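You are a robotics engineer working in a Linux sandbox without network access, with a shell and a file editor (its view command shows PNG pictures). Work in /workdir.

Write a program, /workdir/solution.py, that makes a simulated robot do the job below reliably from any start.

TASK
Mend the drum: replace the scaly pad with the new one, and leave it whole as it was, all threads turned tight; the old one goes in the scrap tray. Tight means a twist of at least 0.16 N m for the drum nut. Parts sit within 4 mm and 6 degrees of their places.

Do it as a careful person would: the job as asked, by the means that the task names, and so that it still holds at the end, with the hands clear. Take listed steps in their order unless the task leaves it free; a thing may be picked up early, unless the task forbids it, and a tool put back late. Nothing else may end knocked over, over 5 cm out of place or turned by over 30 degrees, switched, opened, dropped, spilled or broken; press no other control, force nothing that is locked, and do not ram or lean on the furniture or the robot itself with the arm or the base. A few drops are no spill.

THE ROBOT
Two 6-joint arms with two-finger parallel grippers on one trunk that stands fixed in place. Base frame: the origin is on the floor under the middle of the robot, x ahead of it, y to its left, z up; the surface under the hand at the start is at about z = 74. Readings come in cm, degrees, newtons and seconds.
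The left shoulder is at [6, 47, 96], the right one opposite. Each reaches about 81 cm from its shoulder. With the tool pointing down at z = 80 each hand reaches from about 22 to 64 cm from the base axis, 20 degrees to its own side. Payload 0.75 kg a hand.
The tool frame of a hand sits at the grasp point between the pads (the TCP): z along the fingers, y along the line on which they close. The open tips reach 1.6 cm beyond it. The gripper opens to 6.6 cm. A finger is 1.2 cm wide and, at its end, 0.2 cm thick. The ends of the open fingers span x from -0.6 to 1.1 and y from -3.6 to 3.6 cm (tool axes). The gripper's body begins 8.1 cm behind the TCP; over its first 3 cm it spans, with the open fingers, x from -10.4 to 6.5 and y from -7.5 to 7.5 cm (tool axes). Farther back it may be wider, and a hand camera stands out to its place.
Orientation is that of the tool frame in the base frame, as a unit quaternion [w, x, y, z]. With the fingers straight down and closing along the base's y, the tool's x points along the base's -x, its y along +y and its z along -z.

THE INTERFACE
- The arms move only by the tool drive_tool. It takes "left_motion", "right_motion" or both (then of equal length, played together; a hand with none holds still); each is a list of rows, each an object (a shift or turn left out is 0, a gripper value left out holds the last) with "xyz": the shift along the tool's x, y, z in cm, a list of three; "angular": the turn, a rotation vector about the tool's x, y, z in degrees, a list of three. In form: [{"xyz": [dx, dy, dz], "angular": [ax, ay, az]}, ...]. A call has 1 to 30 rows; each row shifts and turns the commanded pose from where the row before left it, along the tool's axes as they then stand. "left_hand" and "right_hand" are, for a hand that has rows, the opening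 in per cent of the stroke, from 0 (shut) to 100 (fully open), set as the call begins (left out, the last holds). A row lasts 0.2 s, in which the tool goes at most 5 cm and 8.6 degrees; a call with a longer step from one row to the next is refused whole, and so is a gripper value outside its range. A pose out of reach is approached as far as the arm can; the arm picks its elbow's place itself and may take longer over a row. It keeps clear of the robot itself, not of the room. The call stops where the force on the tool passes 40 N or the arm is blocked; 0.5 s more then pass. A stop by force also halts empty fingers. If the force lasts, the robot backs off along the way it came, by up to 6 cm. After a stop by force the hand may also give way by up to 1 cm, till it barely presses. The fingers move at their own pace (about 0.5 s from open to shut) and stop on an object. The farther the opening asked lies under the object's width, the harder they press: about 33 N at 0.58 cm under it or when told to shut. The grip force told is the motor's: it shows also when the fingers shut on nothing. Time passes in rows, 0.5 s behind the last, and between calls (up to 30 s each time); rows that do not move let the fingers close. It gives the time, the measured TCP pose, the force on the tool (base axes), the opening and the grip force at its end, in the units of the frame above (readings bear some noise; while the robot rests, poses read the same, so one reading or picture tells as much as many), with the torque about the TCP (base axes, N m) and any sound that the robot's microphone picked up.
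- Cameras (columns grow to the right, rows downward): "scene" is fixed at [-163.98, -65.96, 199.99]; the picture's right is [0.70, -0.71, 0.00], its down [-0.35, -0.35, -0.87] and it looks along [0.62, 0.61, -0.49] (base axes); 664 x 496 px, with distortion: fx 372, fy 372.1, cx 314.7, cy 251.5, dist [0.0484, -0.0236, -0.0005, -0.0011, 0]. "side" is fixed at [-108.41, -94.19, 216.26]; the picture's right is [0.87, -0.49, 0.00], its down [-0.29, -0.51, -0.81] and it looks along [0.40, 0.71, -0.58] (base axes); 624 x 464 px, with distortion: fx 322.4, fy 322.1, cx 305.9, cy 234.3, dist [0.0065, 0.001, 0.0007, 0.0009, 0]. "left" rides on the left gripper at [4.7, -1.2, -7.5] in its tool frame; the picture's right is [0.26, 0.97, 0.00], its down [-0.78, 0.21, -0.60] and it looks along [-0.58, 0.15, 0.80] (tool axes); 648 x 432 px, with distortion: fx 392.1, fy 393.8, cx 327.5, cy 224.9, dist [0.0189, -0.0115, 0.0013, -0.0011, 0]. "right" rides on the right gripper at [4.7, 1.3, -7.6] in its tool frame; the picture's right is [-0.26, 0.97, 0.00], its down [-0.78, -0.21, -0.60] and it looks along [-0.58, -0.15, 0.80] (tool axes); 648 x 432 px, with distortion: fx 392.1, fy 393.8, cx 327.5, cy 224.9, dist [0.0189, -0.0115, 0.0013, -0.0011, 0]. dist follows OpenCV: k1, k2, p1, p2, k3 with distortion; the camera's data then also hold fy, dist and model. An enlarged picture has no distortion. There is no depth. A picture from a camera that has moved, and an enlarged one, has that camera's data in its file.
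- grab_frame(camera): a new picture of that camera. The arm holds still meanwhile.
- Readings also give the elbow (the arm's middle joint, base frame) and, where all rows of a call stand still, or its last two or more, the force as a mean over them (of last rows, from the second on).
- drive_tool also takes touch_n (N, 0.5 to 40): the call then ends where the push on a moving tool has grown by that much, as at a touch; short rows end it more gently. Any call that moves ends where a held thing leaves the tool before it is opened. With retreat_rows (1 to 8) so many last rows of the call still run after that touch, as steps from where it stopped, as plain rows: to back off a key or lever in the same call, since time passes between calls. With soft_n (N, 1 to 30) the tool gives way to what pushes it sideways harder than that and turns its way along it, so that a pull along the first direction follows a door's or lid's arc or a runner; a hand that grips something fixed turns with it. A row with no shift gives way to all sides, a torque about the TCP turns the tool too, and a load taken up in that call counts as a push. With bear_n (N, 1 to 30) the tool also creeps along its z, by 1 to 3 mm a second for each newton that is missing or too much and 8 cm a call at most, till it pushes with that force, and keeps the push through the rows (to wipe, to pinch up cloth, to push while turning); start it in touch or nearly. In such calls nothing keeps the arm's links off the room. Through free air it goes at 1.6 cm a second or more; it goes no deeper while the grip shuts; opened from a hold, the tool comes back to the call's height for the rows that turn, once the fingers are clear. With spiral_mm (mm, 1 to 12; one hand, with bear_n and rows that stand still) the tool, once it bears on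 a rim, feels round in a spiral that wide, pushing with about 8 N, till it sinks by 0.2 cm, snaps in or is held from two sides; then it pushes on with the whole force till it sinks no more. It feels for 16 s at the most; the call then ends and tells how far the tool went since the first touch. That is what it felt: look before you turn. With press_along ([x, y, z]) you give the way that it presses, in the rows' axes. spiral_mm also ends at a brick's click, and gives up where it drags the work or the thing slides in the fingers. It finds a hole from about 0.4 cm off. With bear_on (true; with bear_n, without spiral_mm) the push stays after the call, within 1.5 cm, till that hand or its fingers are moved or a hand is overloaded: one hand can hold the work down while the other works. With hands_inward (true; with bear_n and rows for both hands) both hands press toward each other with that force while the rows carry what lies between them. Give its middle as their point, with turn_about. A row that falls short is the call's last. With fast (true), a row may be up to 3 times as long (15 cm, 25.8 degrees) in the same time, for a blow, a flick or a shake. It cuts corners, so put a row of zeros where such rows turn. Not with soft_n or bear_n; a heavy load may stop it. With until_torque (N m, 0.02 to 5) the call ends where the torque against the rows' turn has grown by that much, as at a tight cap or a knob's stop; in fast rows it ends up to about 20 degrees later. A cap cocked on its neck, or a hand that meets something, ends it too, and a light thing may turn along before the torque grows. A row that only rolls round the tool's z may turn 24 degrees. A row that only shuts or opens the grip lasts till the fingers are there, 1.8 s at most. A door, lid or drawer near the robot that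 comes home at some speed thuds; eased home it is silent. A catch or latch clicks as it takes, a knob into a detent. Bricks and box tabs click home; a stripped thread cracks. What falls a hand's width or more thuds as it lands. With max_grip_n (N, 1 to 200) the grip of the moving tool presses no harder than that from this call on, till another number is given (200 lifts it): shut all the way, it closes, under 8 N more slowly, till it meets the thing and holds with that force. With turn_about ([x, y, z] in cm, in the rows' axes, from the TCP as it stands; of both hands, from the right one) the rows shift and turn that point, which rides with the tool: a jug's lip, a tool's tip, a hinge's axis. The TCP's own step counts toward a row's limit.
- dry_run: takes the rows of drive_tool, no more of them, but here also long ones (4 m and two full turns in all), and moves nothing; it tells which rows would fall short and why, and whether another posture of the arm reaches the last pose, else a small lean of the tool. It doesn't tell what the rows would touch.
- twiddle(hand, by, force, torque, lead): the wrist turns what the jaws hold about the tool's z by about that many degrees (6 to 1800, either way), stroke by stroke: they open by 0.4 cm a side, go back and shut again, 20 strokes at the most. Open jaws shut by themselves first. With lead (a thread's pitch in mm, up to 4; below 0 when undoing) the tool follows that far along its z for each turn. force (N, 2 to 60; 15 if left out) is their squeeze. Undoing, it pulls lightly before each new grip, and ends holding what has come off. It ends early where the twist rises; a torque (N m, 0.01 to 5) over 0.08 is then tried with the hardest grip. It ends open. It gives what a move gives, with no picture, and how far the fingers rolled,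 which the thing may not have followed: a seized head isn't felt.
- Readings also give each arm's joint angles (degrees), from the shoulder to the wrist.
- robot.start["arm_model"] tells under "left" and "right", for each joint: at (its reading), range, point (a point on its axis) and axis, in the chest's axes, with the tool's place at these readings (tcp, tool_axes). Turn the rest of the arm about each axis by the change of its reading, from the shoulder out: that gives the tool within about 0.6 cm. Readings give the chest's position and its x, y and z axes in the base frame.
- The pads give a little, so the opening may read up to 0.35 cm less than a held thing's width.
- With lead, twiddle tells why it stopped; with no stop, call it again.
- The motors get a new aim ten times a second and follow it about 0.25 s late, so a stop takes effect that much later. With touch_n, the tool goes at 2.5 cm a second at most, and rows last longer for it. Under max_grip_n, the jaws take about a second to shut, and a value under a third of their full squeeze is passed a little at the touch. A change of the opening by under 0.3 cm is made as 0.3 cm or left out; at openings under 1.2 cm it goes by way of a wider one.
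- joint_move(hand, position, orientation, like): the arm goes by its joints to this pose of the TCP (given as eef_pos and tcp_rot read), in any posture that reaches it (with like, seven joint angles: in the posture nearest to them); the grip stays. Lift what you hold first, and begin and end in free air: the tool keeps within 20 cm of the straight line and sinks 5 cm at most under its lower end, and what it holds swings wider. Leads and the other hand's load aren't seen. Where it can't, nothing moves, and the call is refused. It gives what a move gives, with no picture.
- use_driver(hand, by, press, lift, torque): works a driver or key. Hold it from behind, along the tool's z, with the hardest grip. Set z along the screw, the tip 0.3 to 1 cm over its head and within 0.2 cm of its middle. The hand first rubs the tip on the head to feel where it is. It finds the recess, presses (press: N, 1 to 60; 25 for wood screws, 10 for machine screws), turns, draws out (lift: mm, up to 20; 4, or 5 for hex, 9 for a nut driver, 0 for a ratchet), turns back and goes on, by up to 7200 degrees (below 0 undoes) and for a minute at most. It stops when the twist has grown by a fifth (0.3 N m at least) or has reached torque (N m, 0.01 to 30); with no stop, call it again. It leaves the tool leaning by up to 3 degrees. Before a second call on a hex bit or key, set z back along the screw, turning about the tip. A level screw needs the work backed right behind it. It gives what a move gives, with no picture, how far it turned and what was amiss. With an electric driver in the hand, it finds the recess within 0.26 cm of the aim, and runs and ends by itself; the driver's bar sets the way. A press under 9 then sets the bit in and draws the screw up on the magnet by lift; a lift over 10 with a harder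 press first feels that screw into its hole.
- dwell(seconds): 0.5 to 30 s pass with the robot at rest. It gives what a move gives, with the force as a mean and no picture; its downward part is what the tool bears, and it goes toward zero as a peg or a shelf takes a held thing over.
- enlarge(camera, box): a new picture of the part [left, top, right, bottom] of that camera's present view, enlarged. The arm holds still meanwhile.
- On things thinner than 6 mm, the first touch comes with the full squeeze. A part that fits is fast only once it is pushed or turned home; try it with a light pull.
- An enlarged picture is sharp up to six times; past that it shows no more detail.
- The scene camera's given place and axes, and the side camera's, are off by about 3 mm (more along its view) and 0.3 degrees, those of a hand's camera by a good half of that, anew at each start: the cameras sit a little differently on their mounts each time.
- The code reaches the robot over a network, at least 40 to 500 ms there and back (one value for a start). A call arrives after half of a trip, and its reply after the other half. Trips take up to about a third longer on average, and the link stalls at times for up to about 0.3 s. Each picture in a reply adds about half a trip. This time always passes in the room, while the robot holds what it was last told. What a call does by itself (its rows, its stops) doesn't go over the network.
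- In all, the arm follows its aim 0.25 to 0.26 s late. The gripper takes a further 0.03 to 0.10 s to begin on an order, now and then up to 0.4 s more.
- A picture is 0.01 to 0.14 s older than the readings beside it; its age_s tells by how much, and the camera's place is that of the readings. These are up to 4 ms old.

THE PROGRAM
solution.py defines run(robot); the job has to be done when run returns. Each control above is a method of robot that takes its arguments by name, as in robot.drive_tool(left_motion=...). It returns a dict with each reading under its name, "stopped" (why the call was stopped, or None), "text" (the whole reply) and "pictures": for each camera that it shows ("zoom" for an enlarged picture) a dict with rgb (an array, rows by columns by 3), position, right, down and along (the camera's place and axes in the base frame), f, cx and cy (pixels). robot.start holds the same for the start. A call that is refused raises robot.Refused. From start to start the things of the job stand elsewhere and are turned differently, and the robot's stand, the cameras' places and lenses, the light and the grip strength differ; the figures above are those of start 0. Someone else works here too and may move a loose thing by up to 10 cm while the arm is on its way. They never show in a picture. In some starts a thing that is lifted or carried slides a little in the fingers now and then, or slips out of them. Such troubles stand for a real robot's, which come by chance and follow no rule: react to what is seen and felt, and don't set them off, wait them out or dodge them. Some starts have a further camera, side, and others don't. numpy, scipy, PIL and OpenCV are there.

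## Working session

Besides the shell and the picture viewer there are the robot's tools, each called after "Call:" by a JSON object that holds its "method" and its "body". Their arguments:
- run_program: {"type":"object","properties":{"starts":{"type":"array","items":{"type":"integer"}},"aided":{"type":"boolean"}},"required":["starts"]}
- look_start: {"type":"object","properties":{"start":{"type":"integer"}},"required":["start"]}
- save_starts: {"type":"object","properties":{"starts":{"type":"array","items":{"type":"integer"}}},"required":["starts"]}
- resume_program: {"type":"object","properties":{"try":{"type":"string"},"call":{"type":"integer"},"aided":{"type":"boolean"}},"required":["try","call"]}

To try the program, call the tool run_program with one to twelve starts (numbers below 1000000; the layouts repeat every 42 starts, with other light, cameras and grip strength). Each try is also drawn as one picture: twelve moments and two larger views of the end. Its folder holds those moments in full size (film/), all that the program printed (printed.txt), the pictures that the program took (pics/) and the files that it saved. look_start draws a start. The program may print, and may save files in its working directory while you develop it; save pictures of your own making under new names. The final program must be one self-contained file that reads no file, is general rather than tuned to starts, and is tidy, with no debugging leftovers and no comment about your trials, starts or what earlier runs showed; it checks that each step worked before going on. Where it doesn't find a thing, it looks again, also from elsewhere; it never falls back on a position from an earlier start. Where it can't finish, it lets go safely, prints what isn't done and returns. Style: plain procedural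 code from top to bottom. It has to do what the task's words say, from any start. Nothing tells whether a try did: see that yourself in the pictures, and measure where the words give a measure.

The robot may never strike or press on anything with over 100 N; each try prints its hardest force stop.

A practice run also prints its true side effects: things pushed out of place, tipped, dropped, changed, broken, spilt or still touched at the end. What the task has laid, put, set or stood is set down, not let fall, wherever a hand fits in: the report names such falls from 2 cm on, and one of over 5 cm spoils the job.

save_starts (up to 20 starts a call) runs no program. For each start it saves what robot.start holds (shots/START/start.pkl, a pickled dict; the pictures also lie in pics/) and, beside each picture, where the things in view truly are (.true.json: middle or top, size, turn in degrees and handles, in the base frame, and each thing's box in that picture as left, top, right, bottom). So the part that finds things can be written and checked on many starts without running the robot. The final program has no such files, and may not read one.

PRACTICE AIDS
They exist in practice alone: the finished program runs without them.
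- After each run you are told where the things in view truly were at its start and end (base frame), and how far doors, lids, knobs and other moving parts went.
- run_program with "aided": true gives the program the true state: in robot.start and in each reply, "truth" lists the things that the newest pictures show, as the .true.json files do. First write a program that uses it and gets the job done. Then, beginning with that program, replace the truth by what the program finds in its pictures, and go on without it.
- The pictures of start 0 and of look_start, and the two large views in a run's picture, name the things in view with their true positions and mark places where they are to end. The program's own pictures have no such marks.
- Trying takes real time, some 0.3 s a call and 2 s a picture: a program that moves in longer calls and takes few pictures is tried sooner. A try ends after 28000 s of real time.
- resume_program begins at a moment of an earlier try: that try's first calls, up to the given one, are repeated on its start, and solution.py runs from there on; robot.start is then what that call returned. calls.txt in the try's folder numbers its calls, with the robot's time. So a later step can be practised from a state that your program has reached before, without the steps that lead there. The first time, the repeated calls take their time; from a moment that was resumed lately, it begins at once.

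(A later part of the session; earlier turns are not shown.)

```bash
cd /workdir; ls; cat tmp/setx.py; cat src/b_arm.py
```

```text
an1.py
an10.py
an2.py
an3.py
an4.py
an5.py
an6.py
an7.py
an8.py
an9.py
b1.py
b2.py
b3.py
b4.py
b5.py
b6.py
base.py
bund.py
common1.py
ctl1.py
dev.py
dev_tail.py
ed.py
ev.py
exp.py
exp1.py
exp2.py
exp3.py
exp_r.py
exp_tools.py
grips.py
inj.py
inj2.py
inj3.py
inj4.py
jt.py
kin.py
lib.py
mk.sh
mkexp.py
mkinj.sh
mkinj2.sh
mont.py
nt.sh
old
pics
rolls.py
runs
shots
show.py
sol.py
solution.py
src
start0
state.py
strokes.py
t.py
t1.py
t2.py
t3.py
t4.py
t5.py
t6.py
t7.py
t8.py
t9.py
tmp
top.py
tr.py
tw.py
tw2.py
vis0.py
wds.py
REC = []
def settle_v(arm, p, rot, across, along, tries, mode):
    weight = np.array([50, 50, 20, 1.7, 1.7, 1.7]); eager = np.ones(6); hist = []
    for n in range(tries + 1):
        p0, rot0, jacobian = forward(arm, joints(arm) + arm.offset)
        miss = np.r_[p - p0, turn_vector(rot @ rot0.T)]; hist.append(miss)
        if np.hypot(*miss[:2]) < across and abs(miss[2]) < along and np.linalg.norm(miss[3:]) < 1.3 or n == tries:
            return hist
        best = np.inf
        for choice in np.ndindex(2, 2, 2, 2):
            used = np.flatnonzero(choice[:3] + (1, 1) + choice[3:])
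            system = np.vstack([jacobian[:, used] * weight[:, None], .3 * np.eye(len(used))])
            wish = np.r_[miss * weight, np.zeros(len(used))]
            x = np.linalg.lstsq(system, wish, rcond=None)[0]
            cost = ((system @ x - wish) ** 2).sum() + .7 * len(used)
            if cost < best:
                best, need = cost, np.zeros(6)
                need[used] = x
        take_up = eager * np.where(need != 0, .9 * SLACK * np.sign(need) - arm.lag, -.3 * arm.lag)
        lag = arm.lag.copy()
        done, moved = nudge(arm, .9 * need + take_up, take_up)
        REC.append((arm.name, mode, n, need, take_up, lag, moved, joints(arm)))
        stuck = (np.abs(need) > .1) & (np.abs(moved) < .1)
        arm.lag -= stuck * np.sign(need) * SLACK * .25
        if mode == 1: eager[(moved - need) * np.sign(need) > .3] *= .5
        if mode == 2: eager[(moved - need) * np.sign(need) > .2] *= .65
def experiment(robot):
    left, right = new_arm('left', robot.start), new_arm('right', robot.start)
    rng = np.random.default_rng(int(robot.start['pictures']['scene']['rgb'].sum())); res = []
    for arm in (left, right): rest(arm)
    for arm in (left, right):
        for i in range(9):
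            if i < 6: c = np.array([rng.uniform(35, 40), arm.side * rng.uniform(6, 11), 99.5])
            else: c = np.array([rng.uniform(31, 45), arm.side * rng.uniform(50, 64), 79.])
            rot = working(arm, c)
            for mode in rng.permutation(3):
                go_over(arm, c + 5 * UP + np.r_[.3 * rng.normal(size=2), 0], rot); reach(arm, c + 1.5 * UP, rot, 1.5)
                res.append((mode, settle_v(arm, c, rot, .08, .12, 8, mode)))
        rest(arm)
    pickle.dump((res, REC), open('res.pkl', 'wb'))


# ---------------------------------------------------------------- kinematics

def turn(vector):
    return cv2.Rodrigues(np.radians(np.asarray(vector, float)))[0]


def turn_vector(matrix):
    return Rotation.from_matrix(matrix).as_rotvec(degrees=True)


def heading(angle):
    return np.array([np.cos(np.radians(angle)), np.sin(np.radians(angle)), 0])


def at_height(point, z):
    return np.array([point[0], point[1], z], float)


def new_arm(name, start):
    model = start['arm_model'][name]
    chest = np.array(start['chest position'], float)
    axes = np.array(model['axis'], float)[JOINTS]
    points = np.array(model['point'], float)[JOINTS] + chest
    return SimpleNamespace(
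        name=name, side=1 if name == 'left' else -1, at=np.array(model['at'], float)[JOINTS],
        limits=np.array(model['range'], float)[JOINTS], axes=axes / np.linalg.norm(axes, axis=1)[:, None],
        points=points, shoulder=points[1], tcp=np.array(model['tcp']) + chest,
        frame=Rotation.from_matrix(np.array(model['tool_axes']).T).as_matrix(),
        offset=np.zeros(6), lag=np.zeros(6), sightings=[], drum=None, holds=None)


def forward(arm, q):
    """Tool position, tool axes and Jacobian (per degree) at the joint angles q."""
    rot, shift, axes, points = np.eye(3), np.zeros(3), [], []
    for axis, point, angle in zip(arm.axes, arm.points, q - arm.at):
        axes.append(rot @ axis)
        points.append(rot @ point + shift)
        step = turn(axis * angle)
        shift = shift + rot @ (point - step @ point)
        rot = rot @ step
    p = rot @ arm.tcp + shift
    return p, rot @ arm.frame, np.vstack([np.radians(np.cross(axes, p - np.array(points)).T), np.array(axes).T])


def read_pose(arm):
    w, x, y, z = link.now[arm.name + '_tcp_rot']
    return np.array(link.now[arm.name + '_eef_pos'], float), Rotation.from_quat([x, y, z, w]).as_matrix()


def joints(arm):
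    """The joint readings, refined by the more finely given tool position."""
    q = np.array(link.now[arm.name + '_joint angles'], float)[JOINTS]
    p, rot = read_pose(arm)
    p0, rot0, jacobian = forward(arm, q)
    weight = np.array([100, 100, 100, 24, 24, 24.])
    miss = np.r_[p - p0, turn_vector(rot @ rot0.T)]
    return q + np.linalg.lstsq(np.vstack([jacobian * weight[:, None], 28 * np.eye(6)]),
                               np.r_[miss * weight, np.zeros(6)], rcond=None)[0]


def pose(arm):
    """Where the tool truly is, as far as the calibration tells."""
    return forward(arm, joints(arm) + arm.offset)[:2]


def held_foot(arm):
    p, rot = pose(arm)
    return p + rot @ arm.holds.p


def inverse(arm, p, rot, q):
    """Joint readings, near q, at which the tool truly has the given pose."""
    for _ in range(60):
        p0, rot0, jacobian = forward(arm, q + arm.offset)
        miss = np.r_[p - p0, turn_vector(rot @ rot0.T)]
        if np.abs(miss).max() < 1e-3:
            break
        step = np.linalg.solve(jacobian.T @ jacobian + 1e-5 * np.eye(6), jacobian.T @ miss)
        q = np.clip(q + step * min(1, 15 / np.abs(step).max()), arm.limits[:, 0] + 3, arm.limits[:, 1] - 3)
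    return q


def bearing(arm, point):
    return np.degrees(np.arctan2(point[1] - arm.shoulder[1], point[0] - arm.shoulder[0]))


def pointing(yaw, pitch):
    """Tool axes for fingers that point down, raised by pitch toward the direction yaw."""
    return turn([0, 0, yaw]) @ turn([0, -pitch, 0]) @ np.diag([-1., 1., -1.])


def stretch(arm, p, rot):
    """Distance from the shoulder to the wrist."""
    return np.linalg.norm(p - 20 * rot[:, 2] - arm.shoulder)


# ---------------------------------------------------------------- motion

def drive(arm, rows, opening=None, **options):
    """Play the rows. False if the arm was stopped or fell short."""
    if opening is not None:
        options[arm.name + '_hand'] = float(np.clip(100 * opening / STROKE, 0, 100))
    for first in range(0, len(rows), 30):
        try:
            link.now = link.robot.drive_tool(**{arm.name + '_motion': rows[first:first + 30]}, **options)
        except link.robot.Refused as refusal:
            raise Trouble('a move was refused: %s' % refusal)
        text, stopped = link.now['text'], link.now['stopped']
        link.heard += ''.join(line for line in text.splitlines() if line.startswith('heard'))
        if stopped:
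            arm.lag = np.zeros(6)
        if arm.holds and link.now[arm.name + '_opening'] < arm.holds.least:
            part = arm.holds.part
            part.place, part.axes, part.fallen, arm.holds = at_height(held_foot(arm), BOARD), UPRIGHT, True, None
            raise Trouble('the %s slipped out of the fingers' % part.name)
        if arm.holds and 'left the tool' in (stopped or ''):
            raise Trouble('the %s came loose in the fingers' % arm.holds.part.name)
        if stopped or 'out of reach' in text:
            return False
    return True


def rows_between(arm, q0, q1, step):
    """Rows that lead on a straight line from the pose at q0 to the pose at q1."""
    (p0, rot, _), (p1, rot1, _) = forward(arm, q0), forward(arm, q1)
    twist = turn_vector(rot.T @ rot1)
    count = int(max(1, np.ceil(np.linalg.norm(p1 - p0) / step), np.ceil(np.linalg.norm(twist) / min(8.4, 5 * step))))
    rows = []
    for _ in range(count):
        rows.append({'xyz': (rot.T @ (p1 - p0) / count).tolist(), 'angular': (twist / count).tolist()})
        rot = rot @ turn(twist / count)
    return rows


def path(arm, q, p, rot, step):
    """Joint readings along the straight way from the pose at q to the given pose."""
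    p0, rot0, _ = forward(arm, q + arm.offset)
    twist = turn_vector(rot @ rot0.T)
    count = int(max(1, np.ceil(np.linalg.norm(p - p0) / step), np.ceil(np.linalg.norm(twist) / 7)))
    way = [q]
    for share in np.arange(1, count + 1) / count:
        way.append(inverse(arm, p0 + share * (p - p0), turn(share * twist) @ rot0, way[-1]))
    return way[1:]


def can_go(arm, poses):
    """Whether the arm gets through these poses within its joints' ranges and with its wrist bent."""
    if not all(24 < stretch(arm, p, rot) < 57.5 for p, rot in poses):
        return False
    q = joints(arm)
    for p, rot in poses:
        way = np.array(path(arm, q, p, rot, 3.))
        if (way < arm.limits[:, 0] + 6).any() or (way > arm.limits[:, 1] - 6).any() or way[:, 4].min() < 8:
            return False
        q = way[-1]
    return True


def travel(arm, p, rot, step=3., **options):
    """One straight move, with the joints' lag allowed for; it ends within some millimetres."""
    q, rows = joints(arm), []
    for after in path(arm, q, p, rot, step):
        lag = np.clip(arm.lag + 6 * (after - q), -SLACK, SLACK)
        rows += rows_between(arm, q + arm.lag, after + lag, 1.6 * step)
        q, arm.lag = after, lag
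    return drive(arm, rows, **options)


def nudge(arm, change, first=np.zeros(6)):
    """Change the joints' commands a little, the part "first" ahead of the rest, and keep track of their lag."""
    q = joints(arm)
    rows = rows_between(arm, q, q + first, 1.6) if np.abs(first).max() > .25 else []
    rows += rows_between(arm, q + first * bool(rows), q + change, .6)
    done = drive(arm, rows + [{}])
    moved = joints(arm) - q
    if done:
        arm.lag = np.where(np.abs(moved) > .15, SLACK * np.sign(moved), np.clip(arm.lag + change - moved, -SLACK, SLACK))
    return done, moved


def settle(arm, p, rot, across, along, tries, limit=np.inf):
    """Bring the tool to a nearby pose, moving as few joints as will do, while its load stays under limit."""
    weight = np.array([50, 50, 20, 1.7, 1.7, 1.7])
    for _ in range(tries):
        p0, rot0, jacobian = forward(arm, joints(arm) + arm.offset)
        miss = np.r_[p - p0, turn_vector(rot @ rot0.T)]
        if np.hypot(*miss[:2]) < across and abs(miss[2]) < along and np.linalg.norm(miss[3:]) < 1.3:
            return
        best = np.inf
        for choice in np.ndindex(2, 2, 2, 2):
            used = np.flatnonzero(choice[:3] + (1, 1) + choice[3:])
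            system = np.vstack([jacobian[:, used] * weight[:, None], .3 * np.eye(len(used))])
            wish = np.r_[miss * weight, np.zeros(len(used))]
            x = np.linalg.lstsq(system, wish, rcond=None)[0]
            cost = ((system @ x - wish) ** 2).sum() + .7 * len(used)
            if cost < best:
                best, need = cost, np.zeros(6)
                need[used] = x
        take_up = np.where(need != 0, .9 * SLACK * np.sign(need) - arm.lag, -.3 * arm.lag)
        done, moved = nudge(arm, .9 * need + take_up, take_up)
        if not done or load(arm) > limit:
            return
        stuck = (np.abs(need) > .1) & (np.abs(moved) < .1)
        arm.lag -= stuck * np.sign(need) * SLACK * .25


def grip(arm, opening, force=200):
    drive(arm, [{}] * 3, opening, max_grip_n=force)
    return link.now[arm.name + '_opening']


def load(arm):
    """The torque (N m) with which the shoulder's lifting joint is pushed up."""
    column = forward(arm, joints(arm))[2][:, 1]
    wrench = np.r_[np.degrees(link.now[arm.name + '_ft_force']) / 100, link.now[arm.name + '_wrist_torque']]
    return column @ wrench * np.sign(column[2])


def heave(arm, angle):
    """Raise (or lower) the arm by its lifting joint alone, which keeps the tool from straying sideways."""
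    change = np.zeros(6)
    change[1] = angle * np.sign(forward(arm, joints(arm))[2][2, 1])
    return nudge(arm, change)[0]


def dive(arm, depth, limit=TOUCH):
    """Sink in small steps. True if the tool got that deep, False if it met something before."""
    bottom = pose(arm)[0][2] - depth
    for _ in range(30):
        if not heave(arm, -.3) or load(arm) > limit:
            break
        if pose(arm)[0][2] < bottom:
            return True
    return False


def ease(arm, rise=0.):
    """Take the pressure off whatever the tool bears on, and rise by so much."""
    top = pose(arm)[0][2] + rise
    for _ in range(20):
        if load(arm) < .3 * TOUCH and (not rise or pose(arm)[0][2] > top):
            break
        heave(arm, .5)


def reach(arm, p, rot, step=3., **options):
    """Travel to a pose; it is trouble if the arm doesn't get there."""
    for _ in range(2):
        travel(arm, p, rot, step, **options)
        there, axes = pose(arm)
        if np.linalg.norm(there - p) < 1.6 and np.linalg.norm(turn_vector(axes @ rot.T)) < 7:
            return
        if link.now['stopped']:
            raise Trouble('the %s arm was stopped on its way to %s' % (arm.name, np.round(p)))
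    raise OutOfReach('the %s arm could not get to %s' % (arm.name, np.round(p)))


def go_over(arm, p, rot, **options):
    """Go to a pose by way of a height that clears the drum."""
    here, axes = pose(arm)
    far = np.linalg.norm((p - here)[:2]) > 12
    height = max(CARRY if far else min(here[2], p[2]), p[2] if p[2] < CARRY else CARRY)
    if here[2] < height - 1.5:
        reach(arm, at_height(here, height), axes)
    if p[2] < height - 1.5:
        reach(arm, at_height(p, height), rot)
    reach(arm, p, rot, **options)


def rest(arm):
    yaw = -20 * arm.side
    go_over(arm, at_height(arm.shoulder + 32 * heading(yaw), TABLE + 36), pointing(yaw, 0), opening=STROKE)
```

```bash
cd /workdir; cat src/a_head.py src/f_parts.py
```

```text
"""Mend the drum: take off bush, nut, collar and wheel, change the pad, and build it up again.

Lengths are in cm, angles in degrees. The arms read their joints some degrees wrong, so each
arm is first calibrated on the drum's wheel, and every part is measured by a hand camera right
before it is gripped or put in place.
"""
from types import SimpleNamespace

import cv2
import numpy as np
from scipy.ndimage import gaussian_filter1d
from scipy.optimize import least_squares
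from scipy.spatial.transform import Rotation

UP = np.array([0., 0., 1.])
UPRIGHT = np.eye(3)
UPTURNED = np.diag([1., -1., -1.])
TABLE = 74.0
BOARD = TABLE + 1.2
CAGE_TOP = TABLE + 13.2
PIN_TOP = TABLE + 21.6
CARRY = TABLE + 28
PAD_CARRY = PIN_TOP + 4.5
STAND = (17.5, TABLE + 15.5)
STROKE = 6.6
EMPTY = .08
PITCH = 10
PINCH = np.array([.25, 0, 1.2])
TOUCH = 2.2
THREAD = .125
NUT_RUN = .8
TIGHT = .17

# Parts as stacks of cylinders (radius, from, to), measured from their foot. "rings" are further edges
# (x, y, radius, height), "face" is the round face to search for (radius, height), "tint" is ln(red/green),
# ln(blue/green), and "likeness" is how well a thing must match to be taken for the part. "seat" is the
# foot's height on the drum. The fingers hold a part at the height "pinch", where it reads "width". Its hole
# narrows at the height "mouth", and finds the axle from "catch" off. A pad on the cage bears "squeeze" (N).
HOLES = [(2.6 * np.cos(a), 2.6 * np.sin(a), .79, 1.2) for a in np.radians(np.arange(0, 360, 60))]
WHEEL = SimpleNamespace(
    name='end wheel', solids=[(6.8, .8, 1.2), (1.2, 1.2, 2.8)],
    rings=HOLES + [(0, 0, 1.2, 2.8), (0, 0, 3.7, 0), (0, 0, 3.97, 0)] + [(x, y, radius, .8) for x, y, radius, _ in HOLES],
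    face=(6.8, 1.2), bore=3.5, tint=(-.14, .08),
    seat=TABLE + 14.6, width=2.25, pinch=2.1, mouth=.8, catch=.3)
COLLAR = SimpleNamespace(
    name='thrust collar', solids=[(1.1, 0, 1.)], rings=[(0, 0, radius, z) for z in (1., 0) for radius in (1.1, .55)],
    face=(1.1, 1.), bore=.5, tint=(.85, -.36), likeness=.6,
    seat=TABLE + 17.4, width=2.05, pinch=.75, mouth=0, catch=.25)
NUT = SimpleNamespace(
    name='drum nut', solids=[(.8, 0, .3), (1.47, .3, 1.4)],
    rings=[(0, 0, 1.47, 1.4), (0, 0, .43, 1.4), (0, 0, 1.47, .3), (0, 0, .8, 0), (0, 0, .43, 0)],
    face=(1.47, 1.4), bore=.45, tint=(.25, -.87), likeness=.4,
    seat=TABLE + 18.4, width=2.78, pinch=.85, mouth=0, catch=.17)
BUSH = SimpleNamespace(
    name='axle bush', solids=[(.85, 0, 1.73)], rings=[(0, 0, .85, 1.73), (0, 0, .85, 0)],
    face=(.85, 1.73), bore=0, tint=(.03, -.08), likeness=.69,
    seat=TABLE + 20.05, width=1.6, pinch=1., mouth=0, catch=.14)
PAD = SimpleNamespace(
    name='new pad', solids=[(6.2, .2, 11.8)], rings=[(0, 0, 6.2, 11.8), (0, 0, 4.27, 11.8)],
    face=(6.2, 11.8), bore=4.4, tint=(-.42, .18),
    seat=TABLE + 3.4, width=1.9, squeeze=4)
OLD_PAD = SimpleNamespace(**dict(vars(PAD), name='scaly pad', tint=(.1, -.28), squeeze=10))
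ORDER = [WHEEL, COLLAR, NUT, BUSH]
TRAY_TINT = (.97, -.13)
TABLE_TINT = (-.07, -.02)

# Half the sizes of the scrap tray and of the kit's board, and the board's middle as seen from the axle.
TRAY_HALF, BOARD_HALF, BOARD_MIDDLE = (9, 9.5), (16, 38), (-4.5, 0)

# How far a part may be from where it is expected: three shifts and three turns, as fit() takes them.
UNKNOWN = (3, 3, 2, 5, 5, 10)
ON_TABLE = (1, 1, .3, 1, 1, 10)
ON_DRUM = (1, 1, .5, 2, 2, 10)
IN_HAND = (.3, .08, .2, .15, .15, 10)
ON_AXLE = (.05, .08, .3, .3, .3, 10)
FALLEN = (1, 1, .6, 3, 3, 10)
COCKED = (4, 4, 4, 20, 20, 10)

# The order in which places round about an aim are tried.
ROUND_ABOUT = np.array([(x, y, 0) for x, y in (
    (0, 0), (1, 0), (-1, 0), (0, 1), (0, -1), (0, 0), (2, 0), (-2, 0), (1.4, 1.2), (-1.4, -1.2),
    (1.4, -1.2), (-1.4, 1.2), (0, 2), (0, -2), (3, 0), (-3, 0))])

# Shares of a fitted outline that must lie on edges.
FAIR, GOOD = .55, .8

# The camera's place and the edges of the open fingers (outer edge, tip, inner edge) on the right hand.
MOUNT = np.array([4.7, 1.25, -7.55])
FINGERS = np.array([[[1.081, -4.433, 0], [.885, -3.267, 1.551], [-.138, -3.267, 1.551], [-1.381, -3.741, -1]],
                    [[1.137, 4.249, 0], [.919, 3.289, 1.552], [-.127, 3.278, 1.551], [-1.478, 3.692, -1]]])

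# Points on the outside of a hand, in its tool frame: on its rail, camera, motor and wrist, and on a shut finger.
BODY = np.array([(x, side * y, z) for side in (-1, 1) for x, y, z in (
    (2, 7.5, -8), (-2, 7.5, -8), (6.5, 3, -7), (-6, 4, -9.5), (-10.4, 4, -9.5), (-10.4, 0, -9.5), (4, 3, -14), (0, 4, -14))])
FINGER = ((-.2, .2, 1.55), (.9, .2, 1.55), (-.8, .7, .3), (1.1, .7, .3), (-1.4, 1.2, -1), (1.2, 1.2, -1), (-2.7, 2.3, -3.5),
          (1.5, 2.3, -3.5))

# How far each joint trails its command, held back by friction.
SLACK = np.array([.3, .7, .5, .15, .05, .3])
JOINTS = [0, 1, 3, 4, 5, 6]

link = SimpleNamespace(robot=None, now=None, heard='')


class Trouble(Exception):
    """A step did not work."""


class OutOfReach(Trouble):
    """The arm fell short of a pose without meeting anything."""


class Astray(Trouble):
    """A part is out of sight, or lies where it can't be gripped."""


# ---------------------------------------------------------------- handling the wheel and the small parts

def on_axle(arm, z):
    """The point of the drum's axis at the height z, by this arm's last sight of the drum."""
    return arm.drum + (z - WHEEL.seat) * UP


def off_axle(arm, point):
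    return np.linalg.norm((point - arm.drum)[:2])


def working(arm, place, swing=0):
    return pointing(bearing(arm, place) + swing, PITCH)


def note_drum(arm, wheel):
    """Take the axle's place, at the height of its thread, from a close sight of the wheel."""
    arm.drum = wheel.p + 5.5 * (wheel.rot[:, 2] - UP)


def see_on_axle(arm, part):
    """Measure the drum from close above. Gives the wheel if the part is on the axle, else None."""
    shape = stack([], ORDER[1:ORDER.index(part) + 1])
    for attempt in range(3):
        go_over(arm, on_axle(arm, PIN_TOP + 5 + 3 * attempt), working(arm, arm.drum), opening=STROKE)
        view = look(arm)
        wheel = locate(view, WHEEL, arm.drum, 2.5, ON_DRUM, shape)
        if wheel and abs(wheel.p[2] - WHEEL.seat) < 1:
            note_drum(arm, wheel)
            foot = on_axle(arm, part.seat + NUT_RUN / 2 * (part is NUT))
            return wheel if part is WHEEL or has_colour(view, part, foot) else None
    if part is not WHEEL:
        raise Trouble('the drum could not be measured')


def hover(arm, part, foot, rot):
    """Stand with the open fingers just over a part."""
    p = foot + (part.pinch + 1.5) * UP - rot @ PINCH
    reach(arm, p, rot, 1.5, opening=part.width + 2)
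    settle(arm, p, rot, .2, .5, 3)


def close_on(arm, part, foot, axes=UPRIGHT, widths=None):
    """Grip a part across its width, or across any width in the range that is given."""
    p, rot = pose(arm)
    width, (least, most) = grip(arm, 0), widths or (part.width, part.width)
    if not max(least - .35, EMPTY) < width < most + .35:
        raise Trouble('the fingers did not close on the %s as they should' % part.name)
    arm.holds = SimpleNamespace(part=part, p=rot.T @ (foot - p) * [1, 0, 1], rot=rot.T @ axes,
                                least=max(width - .6, EMPTY))


def come_down(arm, p, rot):
    """Settle on a pose from just over it, but no lower than what is under the fingers lets them."""
    settle(arm, p, rot, .08, .12, 8, TOUCH)
    if link.now['stopped']:
        raise Trouble('something is in the way of the fingers')
    if load(arm) > TOUCH:
        ease(arm)


def pinch(arm, part, foot, axes, rot):
    """Come down on a standing part and grip it."""
    come_down(arm, foot + part.pinch * UP - rot @ PINCH, rot)
    close_on(arm, part, foot, axes)


def see_held(arm, view):
    """Measure how the part sits in the fingers, and mark what it hides in the view."""
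    held = arm.holds
    shifts = [view.rot @ [x, 0, z] for x in (-.3, 0, .3) for z in (-.3, 0, .3, .6)]
    found = refit(view, held.part, view.tcp + view.rot @ held.p, view.rot @ held.rot, IN_HAND, shifts)
    if found:
        held.p, held.rot = view.rot.T @ (found.p - view.tcp), view.rot.T @ found.rot
    cover(view, view.tcp + (held.p + rims(held.part) @ held.rot.T) @ view.rot.T, 5)


def carrying(arm, foot):
    """The tool's pose at which the held part stands upright with its foot at the given place."""
    rot = working(arm, foot)
    rot = turn(np.degrees(np.cross(rot @ arm.holds.rot[:, 2], UP))) @ rot
    return foot - rot @ arm.holds.p, rot


def slide(arm, p, rot):
    """Go straight up or down in short steps, as along the axle. False if something is in the way."""
    start = pose(arm)[0][2]
    for z in np.linspace(start, p[2], int(np.ceil(abs(p[2] - start) / 1.4)) + 1)[1:]:
        travel(arm, at_height(p, z), rot, .7)
        settle(arm, at_height(p, z), rot, .15, .5, 2)
        if abs(load(arm)) > 2.5 * TOUCH:
            return False
    return True


def go_up(arm, height):
    p, rot = pose(arm)
    reach(arm, p + height * UP, rot, 1.)


def open_on(arm, gap):
    """Open the fingers by so much."""
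    part = arm.holds.part
    part.place, arm.holds = held_foot(arm), None
    grip(arm, part.width + gap)


def let_go(arm):
    ease(arm)
    open_on(arm, 2)
    go_up(arm, 4)


def see_wheel_below(arm):
    """With a part in the hand, measure that part and the wheel under it."""
    view, part = look(arm), arm.holds.part
    see_held(arm, view)
    return part is not WHEEL and locate(view, WHEEL, arm.drum, 1.5, ON_DRUM, stack([], ORDER[1:ORDER.index(part)]))


def lift_off(arm):
    """Draw the held part up off the axle."""
    part = arm.holds.part
    foot = at_height(arm.drum, PIN_TOP - part.mouth + .8)
    p, rot = pose(arm)
    if part is NUT:
        slide(arm, p + 1.2 * UP, rot)
        wheel = see_wheel_below(arm)
        if wheel and wheel.p[2] > arm.drum[2] + .55:
            slide(arm, p, rot)
            raise Trouble('the nut is still on its thread')
    if not slide(arm, at_height(p, (foot - rot @ arm.holds.p)[2]), rot):
        raise Trouble('the %s sticks on the axle' % part.name)
    reach(arm, *carrying(arm, at_height(foot, PIN_TOP + 3.5)))
    see_held(arm, look(arm))


def set_down(arm):
    """Stand the held part on its place on the table."""
    part = arm.holds.part
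    go_over(arm, *carrying(arm, part.home + 4 * UP))
    see_held(arm, look(arm))
    reach(arm, *carrying(arm, part.home + 1.2 * UP), 1.)
    if dive(arm, 2.5):
        raise Trouble('the %s did not meet the table' % part.name)
    let_go(arm)


def off_board(arm, points):
    """How far points lie beside the kit's board; below 0 they are over it."""
    return (np.abs((points - arm.drum)[..., :2] - BOARD_MIDDLE) - BOARD_HALF).max(-1)


def off_tray(points):
    return (np.abs(points - OLD_PAD.home)[..., :2] - TRAY_HALF).max(-1)


def obstacles(arm, points, taken):
    """For the robot's stand and each thing on the table but the one to be taken: how far the points lie
    beside it, and how far above it."""
    rounds = [(arm.drum, 7, WHEEL.seat), (arm.drum, 1.5, PIN_TOP)]
    rounds += [(thing.place, thing.face[0], thing.place[2] + thing.face[1])
               for thing in ORDER + [PAD, OLD_PAD] if thing is not taken and off_axle(arm, thing.place) > 2]
    bodies = [(np.linalg.norm((points - centre)[:, :2], axis=1) - radius, top) for centre, radius, top in rounds]
    bodies += [(points[:, 0] - STAND[0], STAND[1]), (off_board(arm, points), BOARD),
               (off_tray(points) if off_tray(taken.place) > 0 else -.4 - off_tray(points), BOARD + 3.5)]
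    return [(beside, points[:, 2] - top) for beside, top in bodies]


def clearance(arm, taken, p, rot):
    """How far the hand's body at this pose stays off all obstacles."""
    return min(np.maximum(beside, above).min() for beside, above in obstacles(arm, p + BODY @ rot.T, taken))


def finger_room(arm, taken, p, rot):
    """How far the fingers at this pose, opened for a part, stay beside all that stands higher than they do."""
    points = np.array([(x, side * (taken.width / 2 + 1 + y), z) for side in (-1, 1) for x, y, z in FINGER])
    return min(beside[above < -.2].min(initial=9) for beside, above in obstacles(arm, p + points @ rot.T, taken))


def clear_way(arm, part):
    """Tool axes with which a standing part can be picked up in the usual way. None if there is no room for that."""
    for swing in (0, 30, -30, 60, -60, 90):
        rot = working(arm, part.place, swing)
        p = part.place + part.pinch * UP - rot @ PINCH
        room = min(clearance(arm, part, p, rot), finger_room(arm, part, p, rot))
        if room > 1 and off_axle(arm, part.place) > 12 and stretch(arm, at_height(p, CARRY), rot) < 58:
            return rot


def pick_up(arm, part):
    """Find a part that is off the drum, stand it up on a free place if need be, and lift it."""
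    again = False
    for _ in range(10):
        if part.fallen or clear_way(arm, part) is None:
            found = hunt(arm, part)
            part.place = found.p
            part.fallen = again or found.rot[2, 2] < .8 or clear_way(arm, part) is None
            again = not part.fallen
            if part.fallen:
                rescue(arm, part, found)
                continue
        view = view_from(arm, part.place + part.face[1] * UP, PITCH, 13 + part.face[0])
        found = locate(view, part, part.place, 3)
        if not found or np.linalg.norm(found.p - part.place) > 1.2:
            part.place, part.fallen = found.p if found else part.place, not found
            continue
        part.place = found.p
        rot = clear_way(arm, part)
        if rot is None:
            continue
        hover(arm, part, found.p, rot)
        if refit(look(arm), part, found.p, found.rot, ON_TABLE, []):
            pinch(arm, part, found.p, found.rot, rot)
            reach(arm, *carrying(arm, part.place + 4 * UP), 1.)
            see_held(arm, look(arm))
            return
    raise Trouble('the %s could not be picked up' % part.name)


def thread_on(arm):
    """Get the hole of the held part over the axle's tip."""
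    part = arm.holds.part
    for number, shift in enumerate(ROUND_ABOUT):
        if number % 5 == 0:
            go_over(arm, *carrying(arm, on_axle(arm, PIN_TOP + 3.5)))
            wheel = see_wheel_below(arm)
            if wheel:
                note_drum(arm, wheel)
            reach(arm, *carrying(arm, on_axle(arm, PIN_TOP - part.mouth + 1.)), 1.)
        aim = on_axle(arm, PIN_TOP - part.mouth + .4) + part.catch * turn(bearing(arm, arm.drum) * UP) @ shift
        settle(arm, *carrying(arm, aim), .05, .2, 8)
        if dive(arm, held_foot(arm)[2] - aim[2] + 1.):
            return
        ease(arm, aim[2] - held_foot(arm)[2] + .1)
    raise Trouble('the %s did not go onto the axle' % part.name)


def put_on(arm, height):
    """Thread the held part onto the axle and work it down till its foot rests at that height."""
    thread_on(arm)
    for shift in ROUND_ABOUT[:10]:
        rest_at = on_axle(arm, height) + .15 * shift
        settle(arm, *carrying(arm, at_height(rest_at, held_foot(arm)[2])), .07, .4, 3)
        if held_foot(arm)[2] < rest_at[2] + 1 or slide(arm, *carrying(arm, rest_at + .5 * UP)):
            dive(arm, 1.5)
        if held_foot(arm)[2] < rest_at[2] - .7:
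            break
        if held_foot(arm)[2] < rest_at[2] + .45:
            return
        ease(arm, .2)
    raise Trouble('the %s does not come to rest on its seat' % arm.holds.part.name)
```

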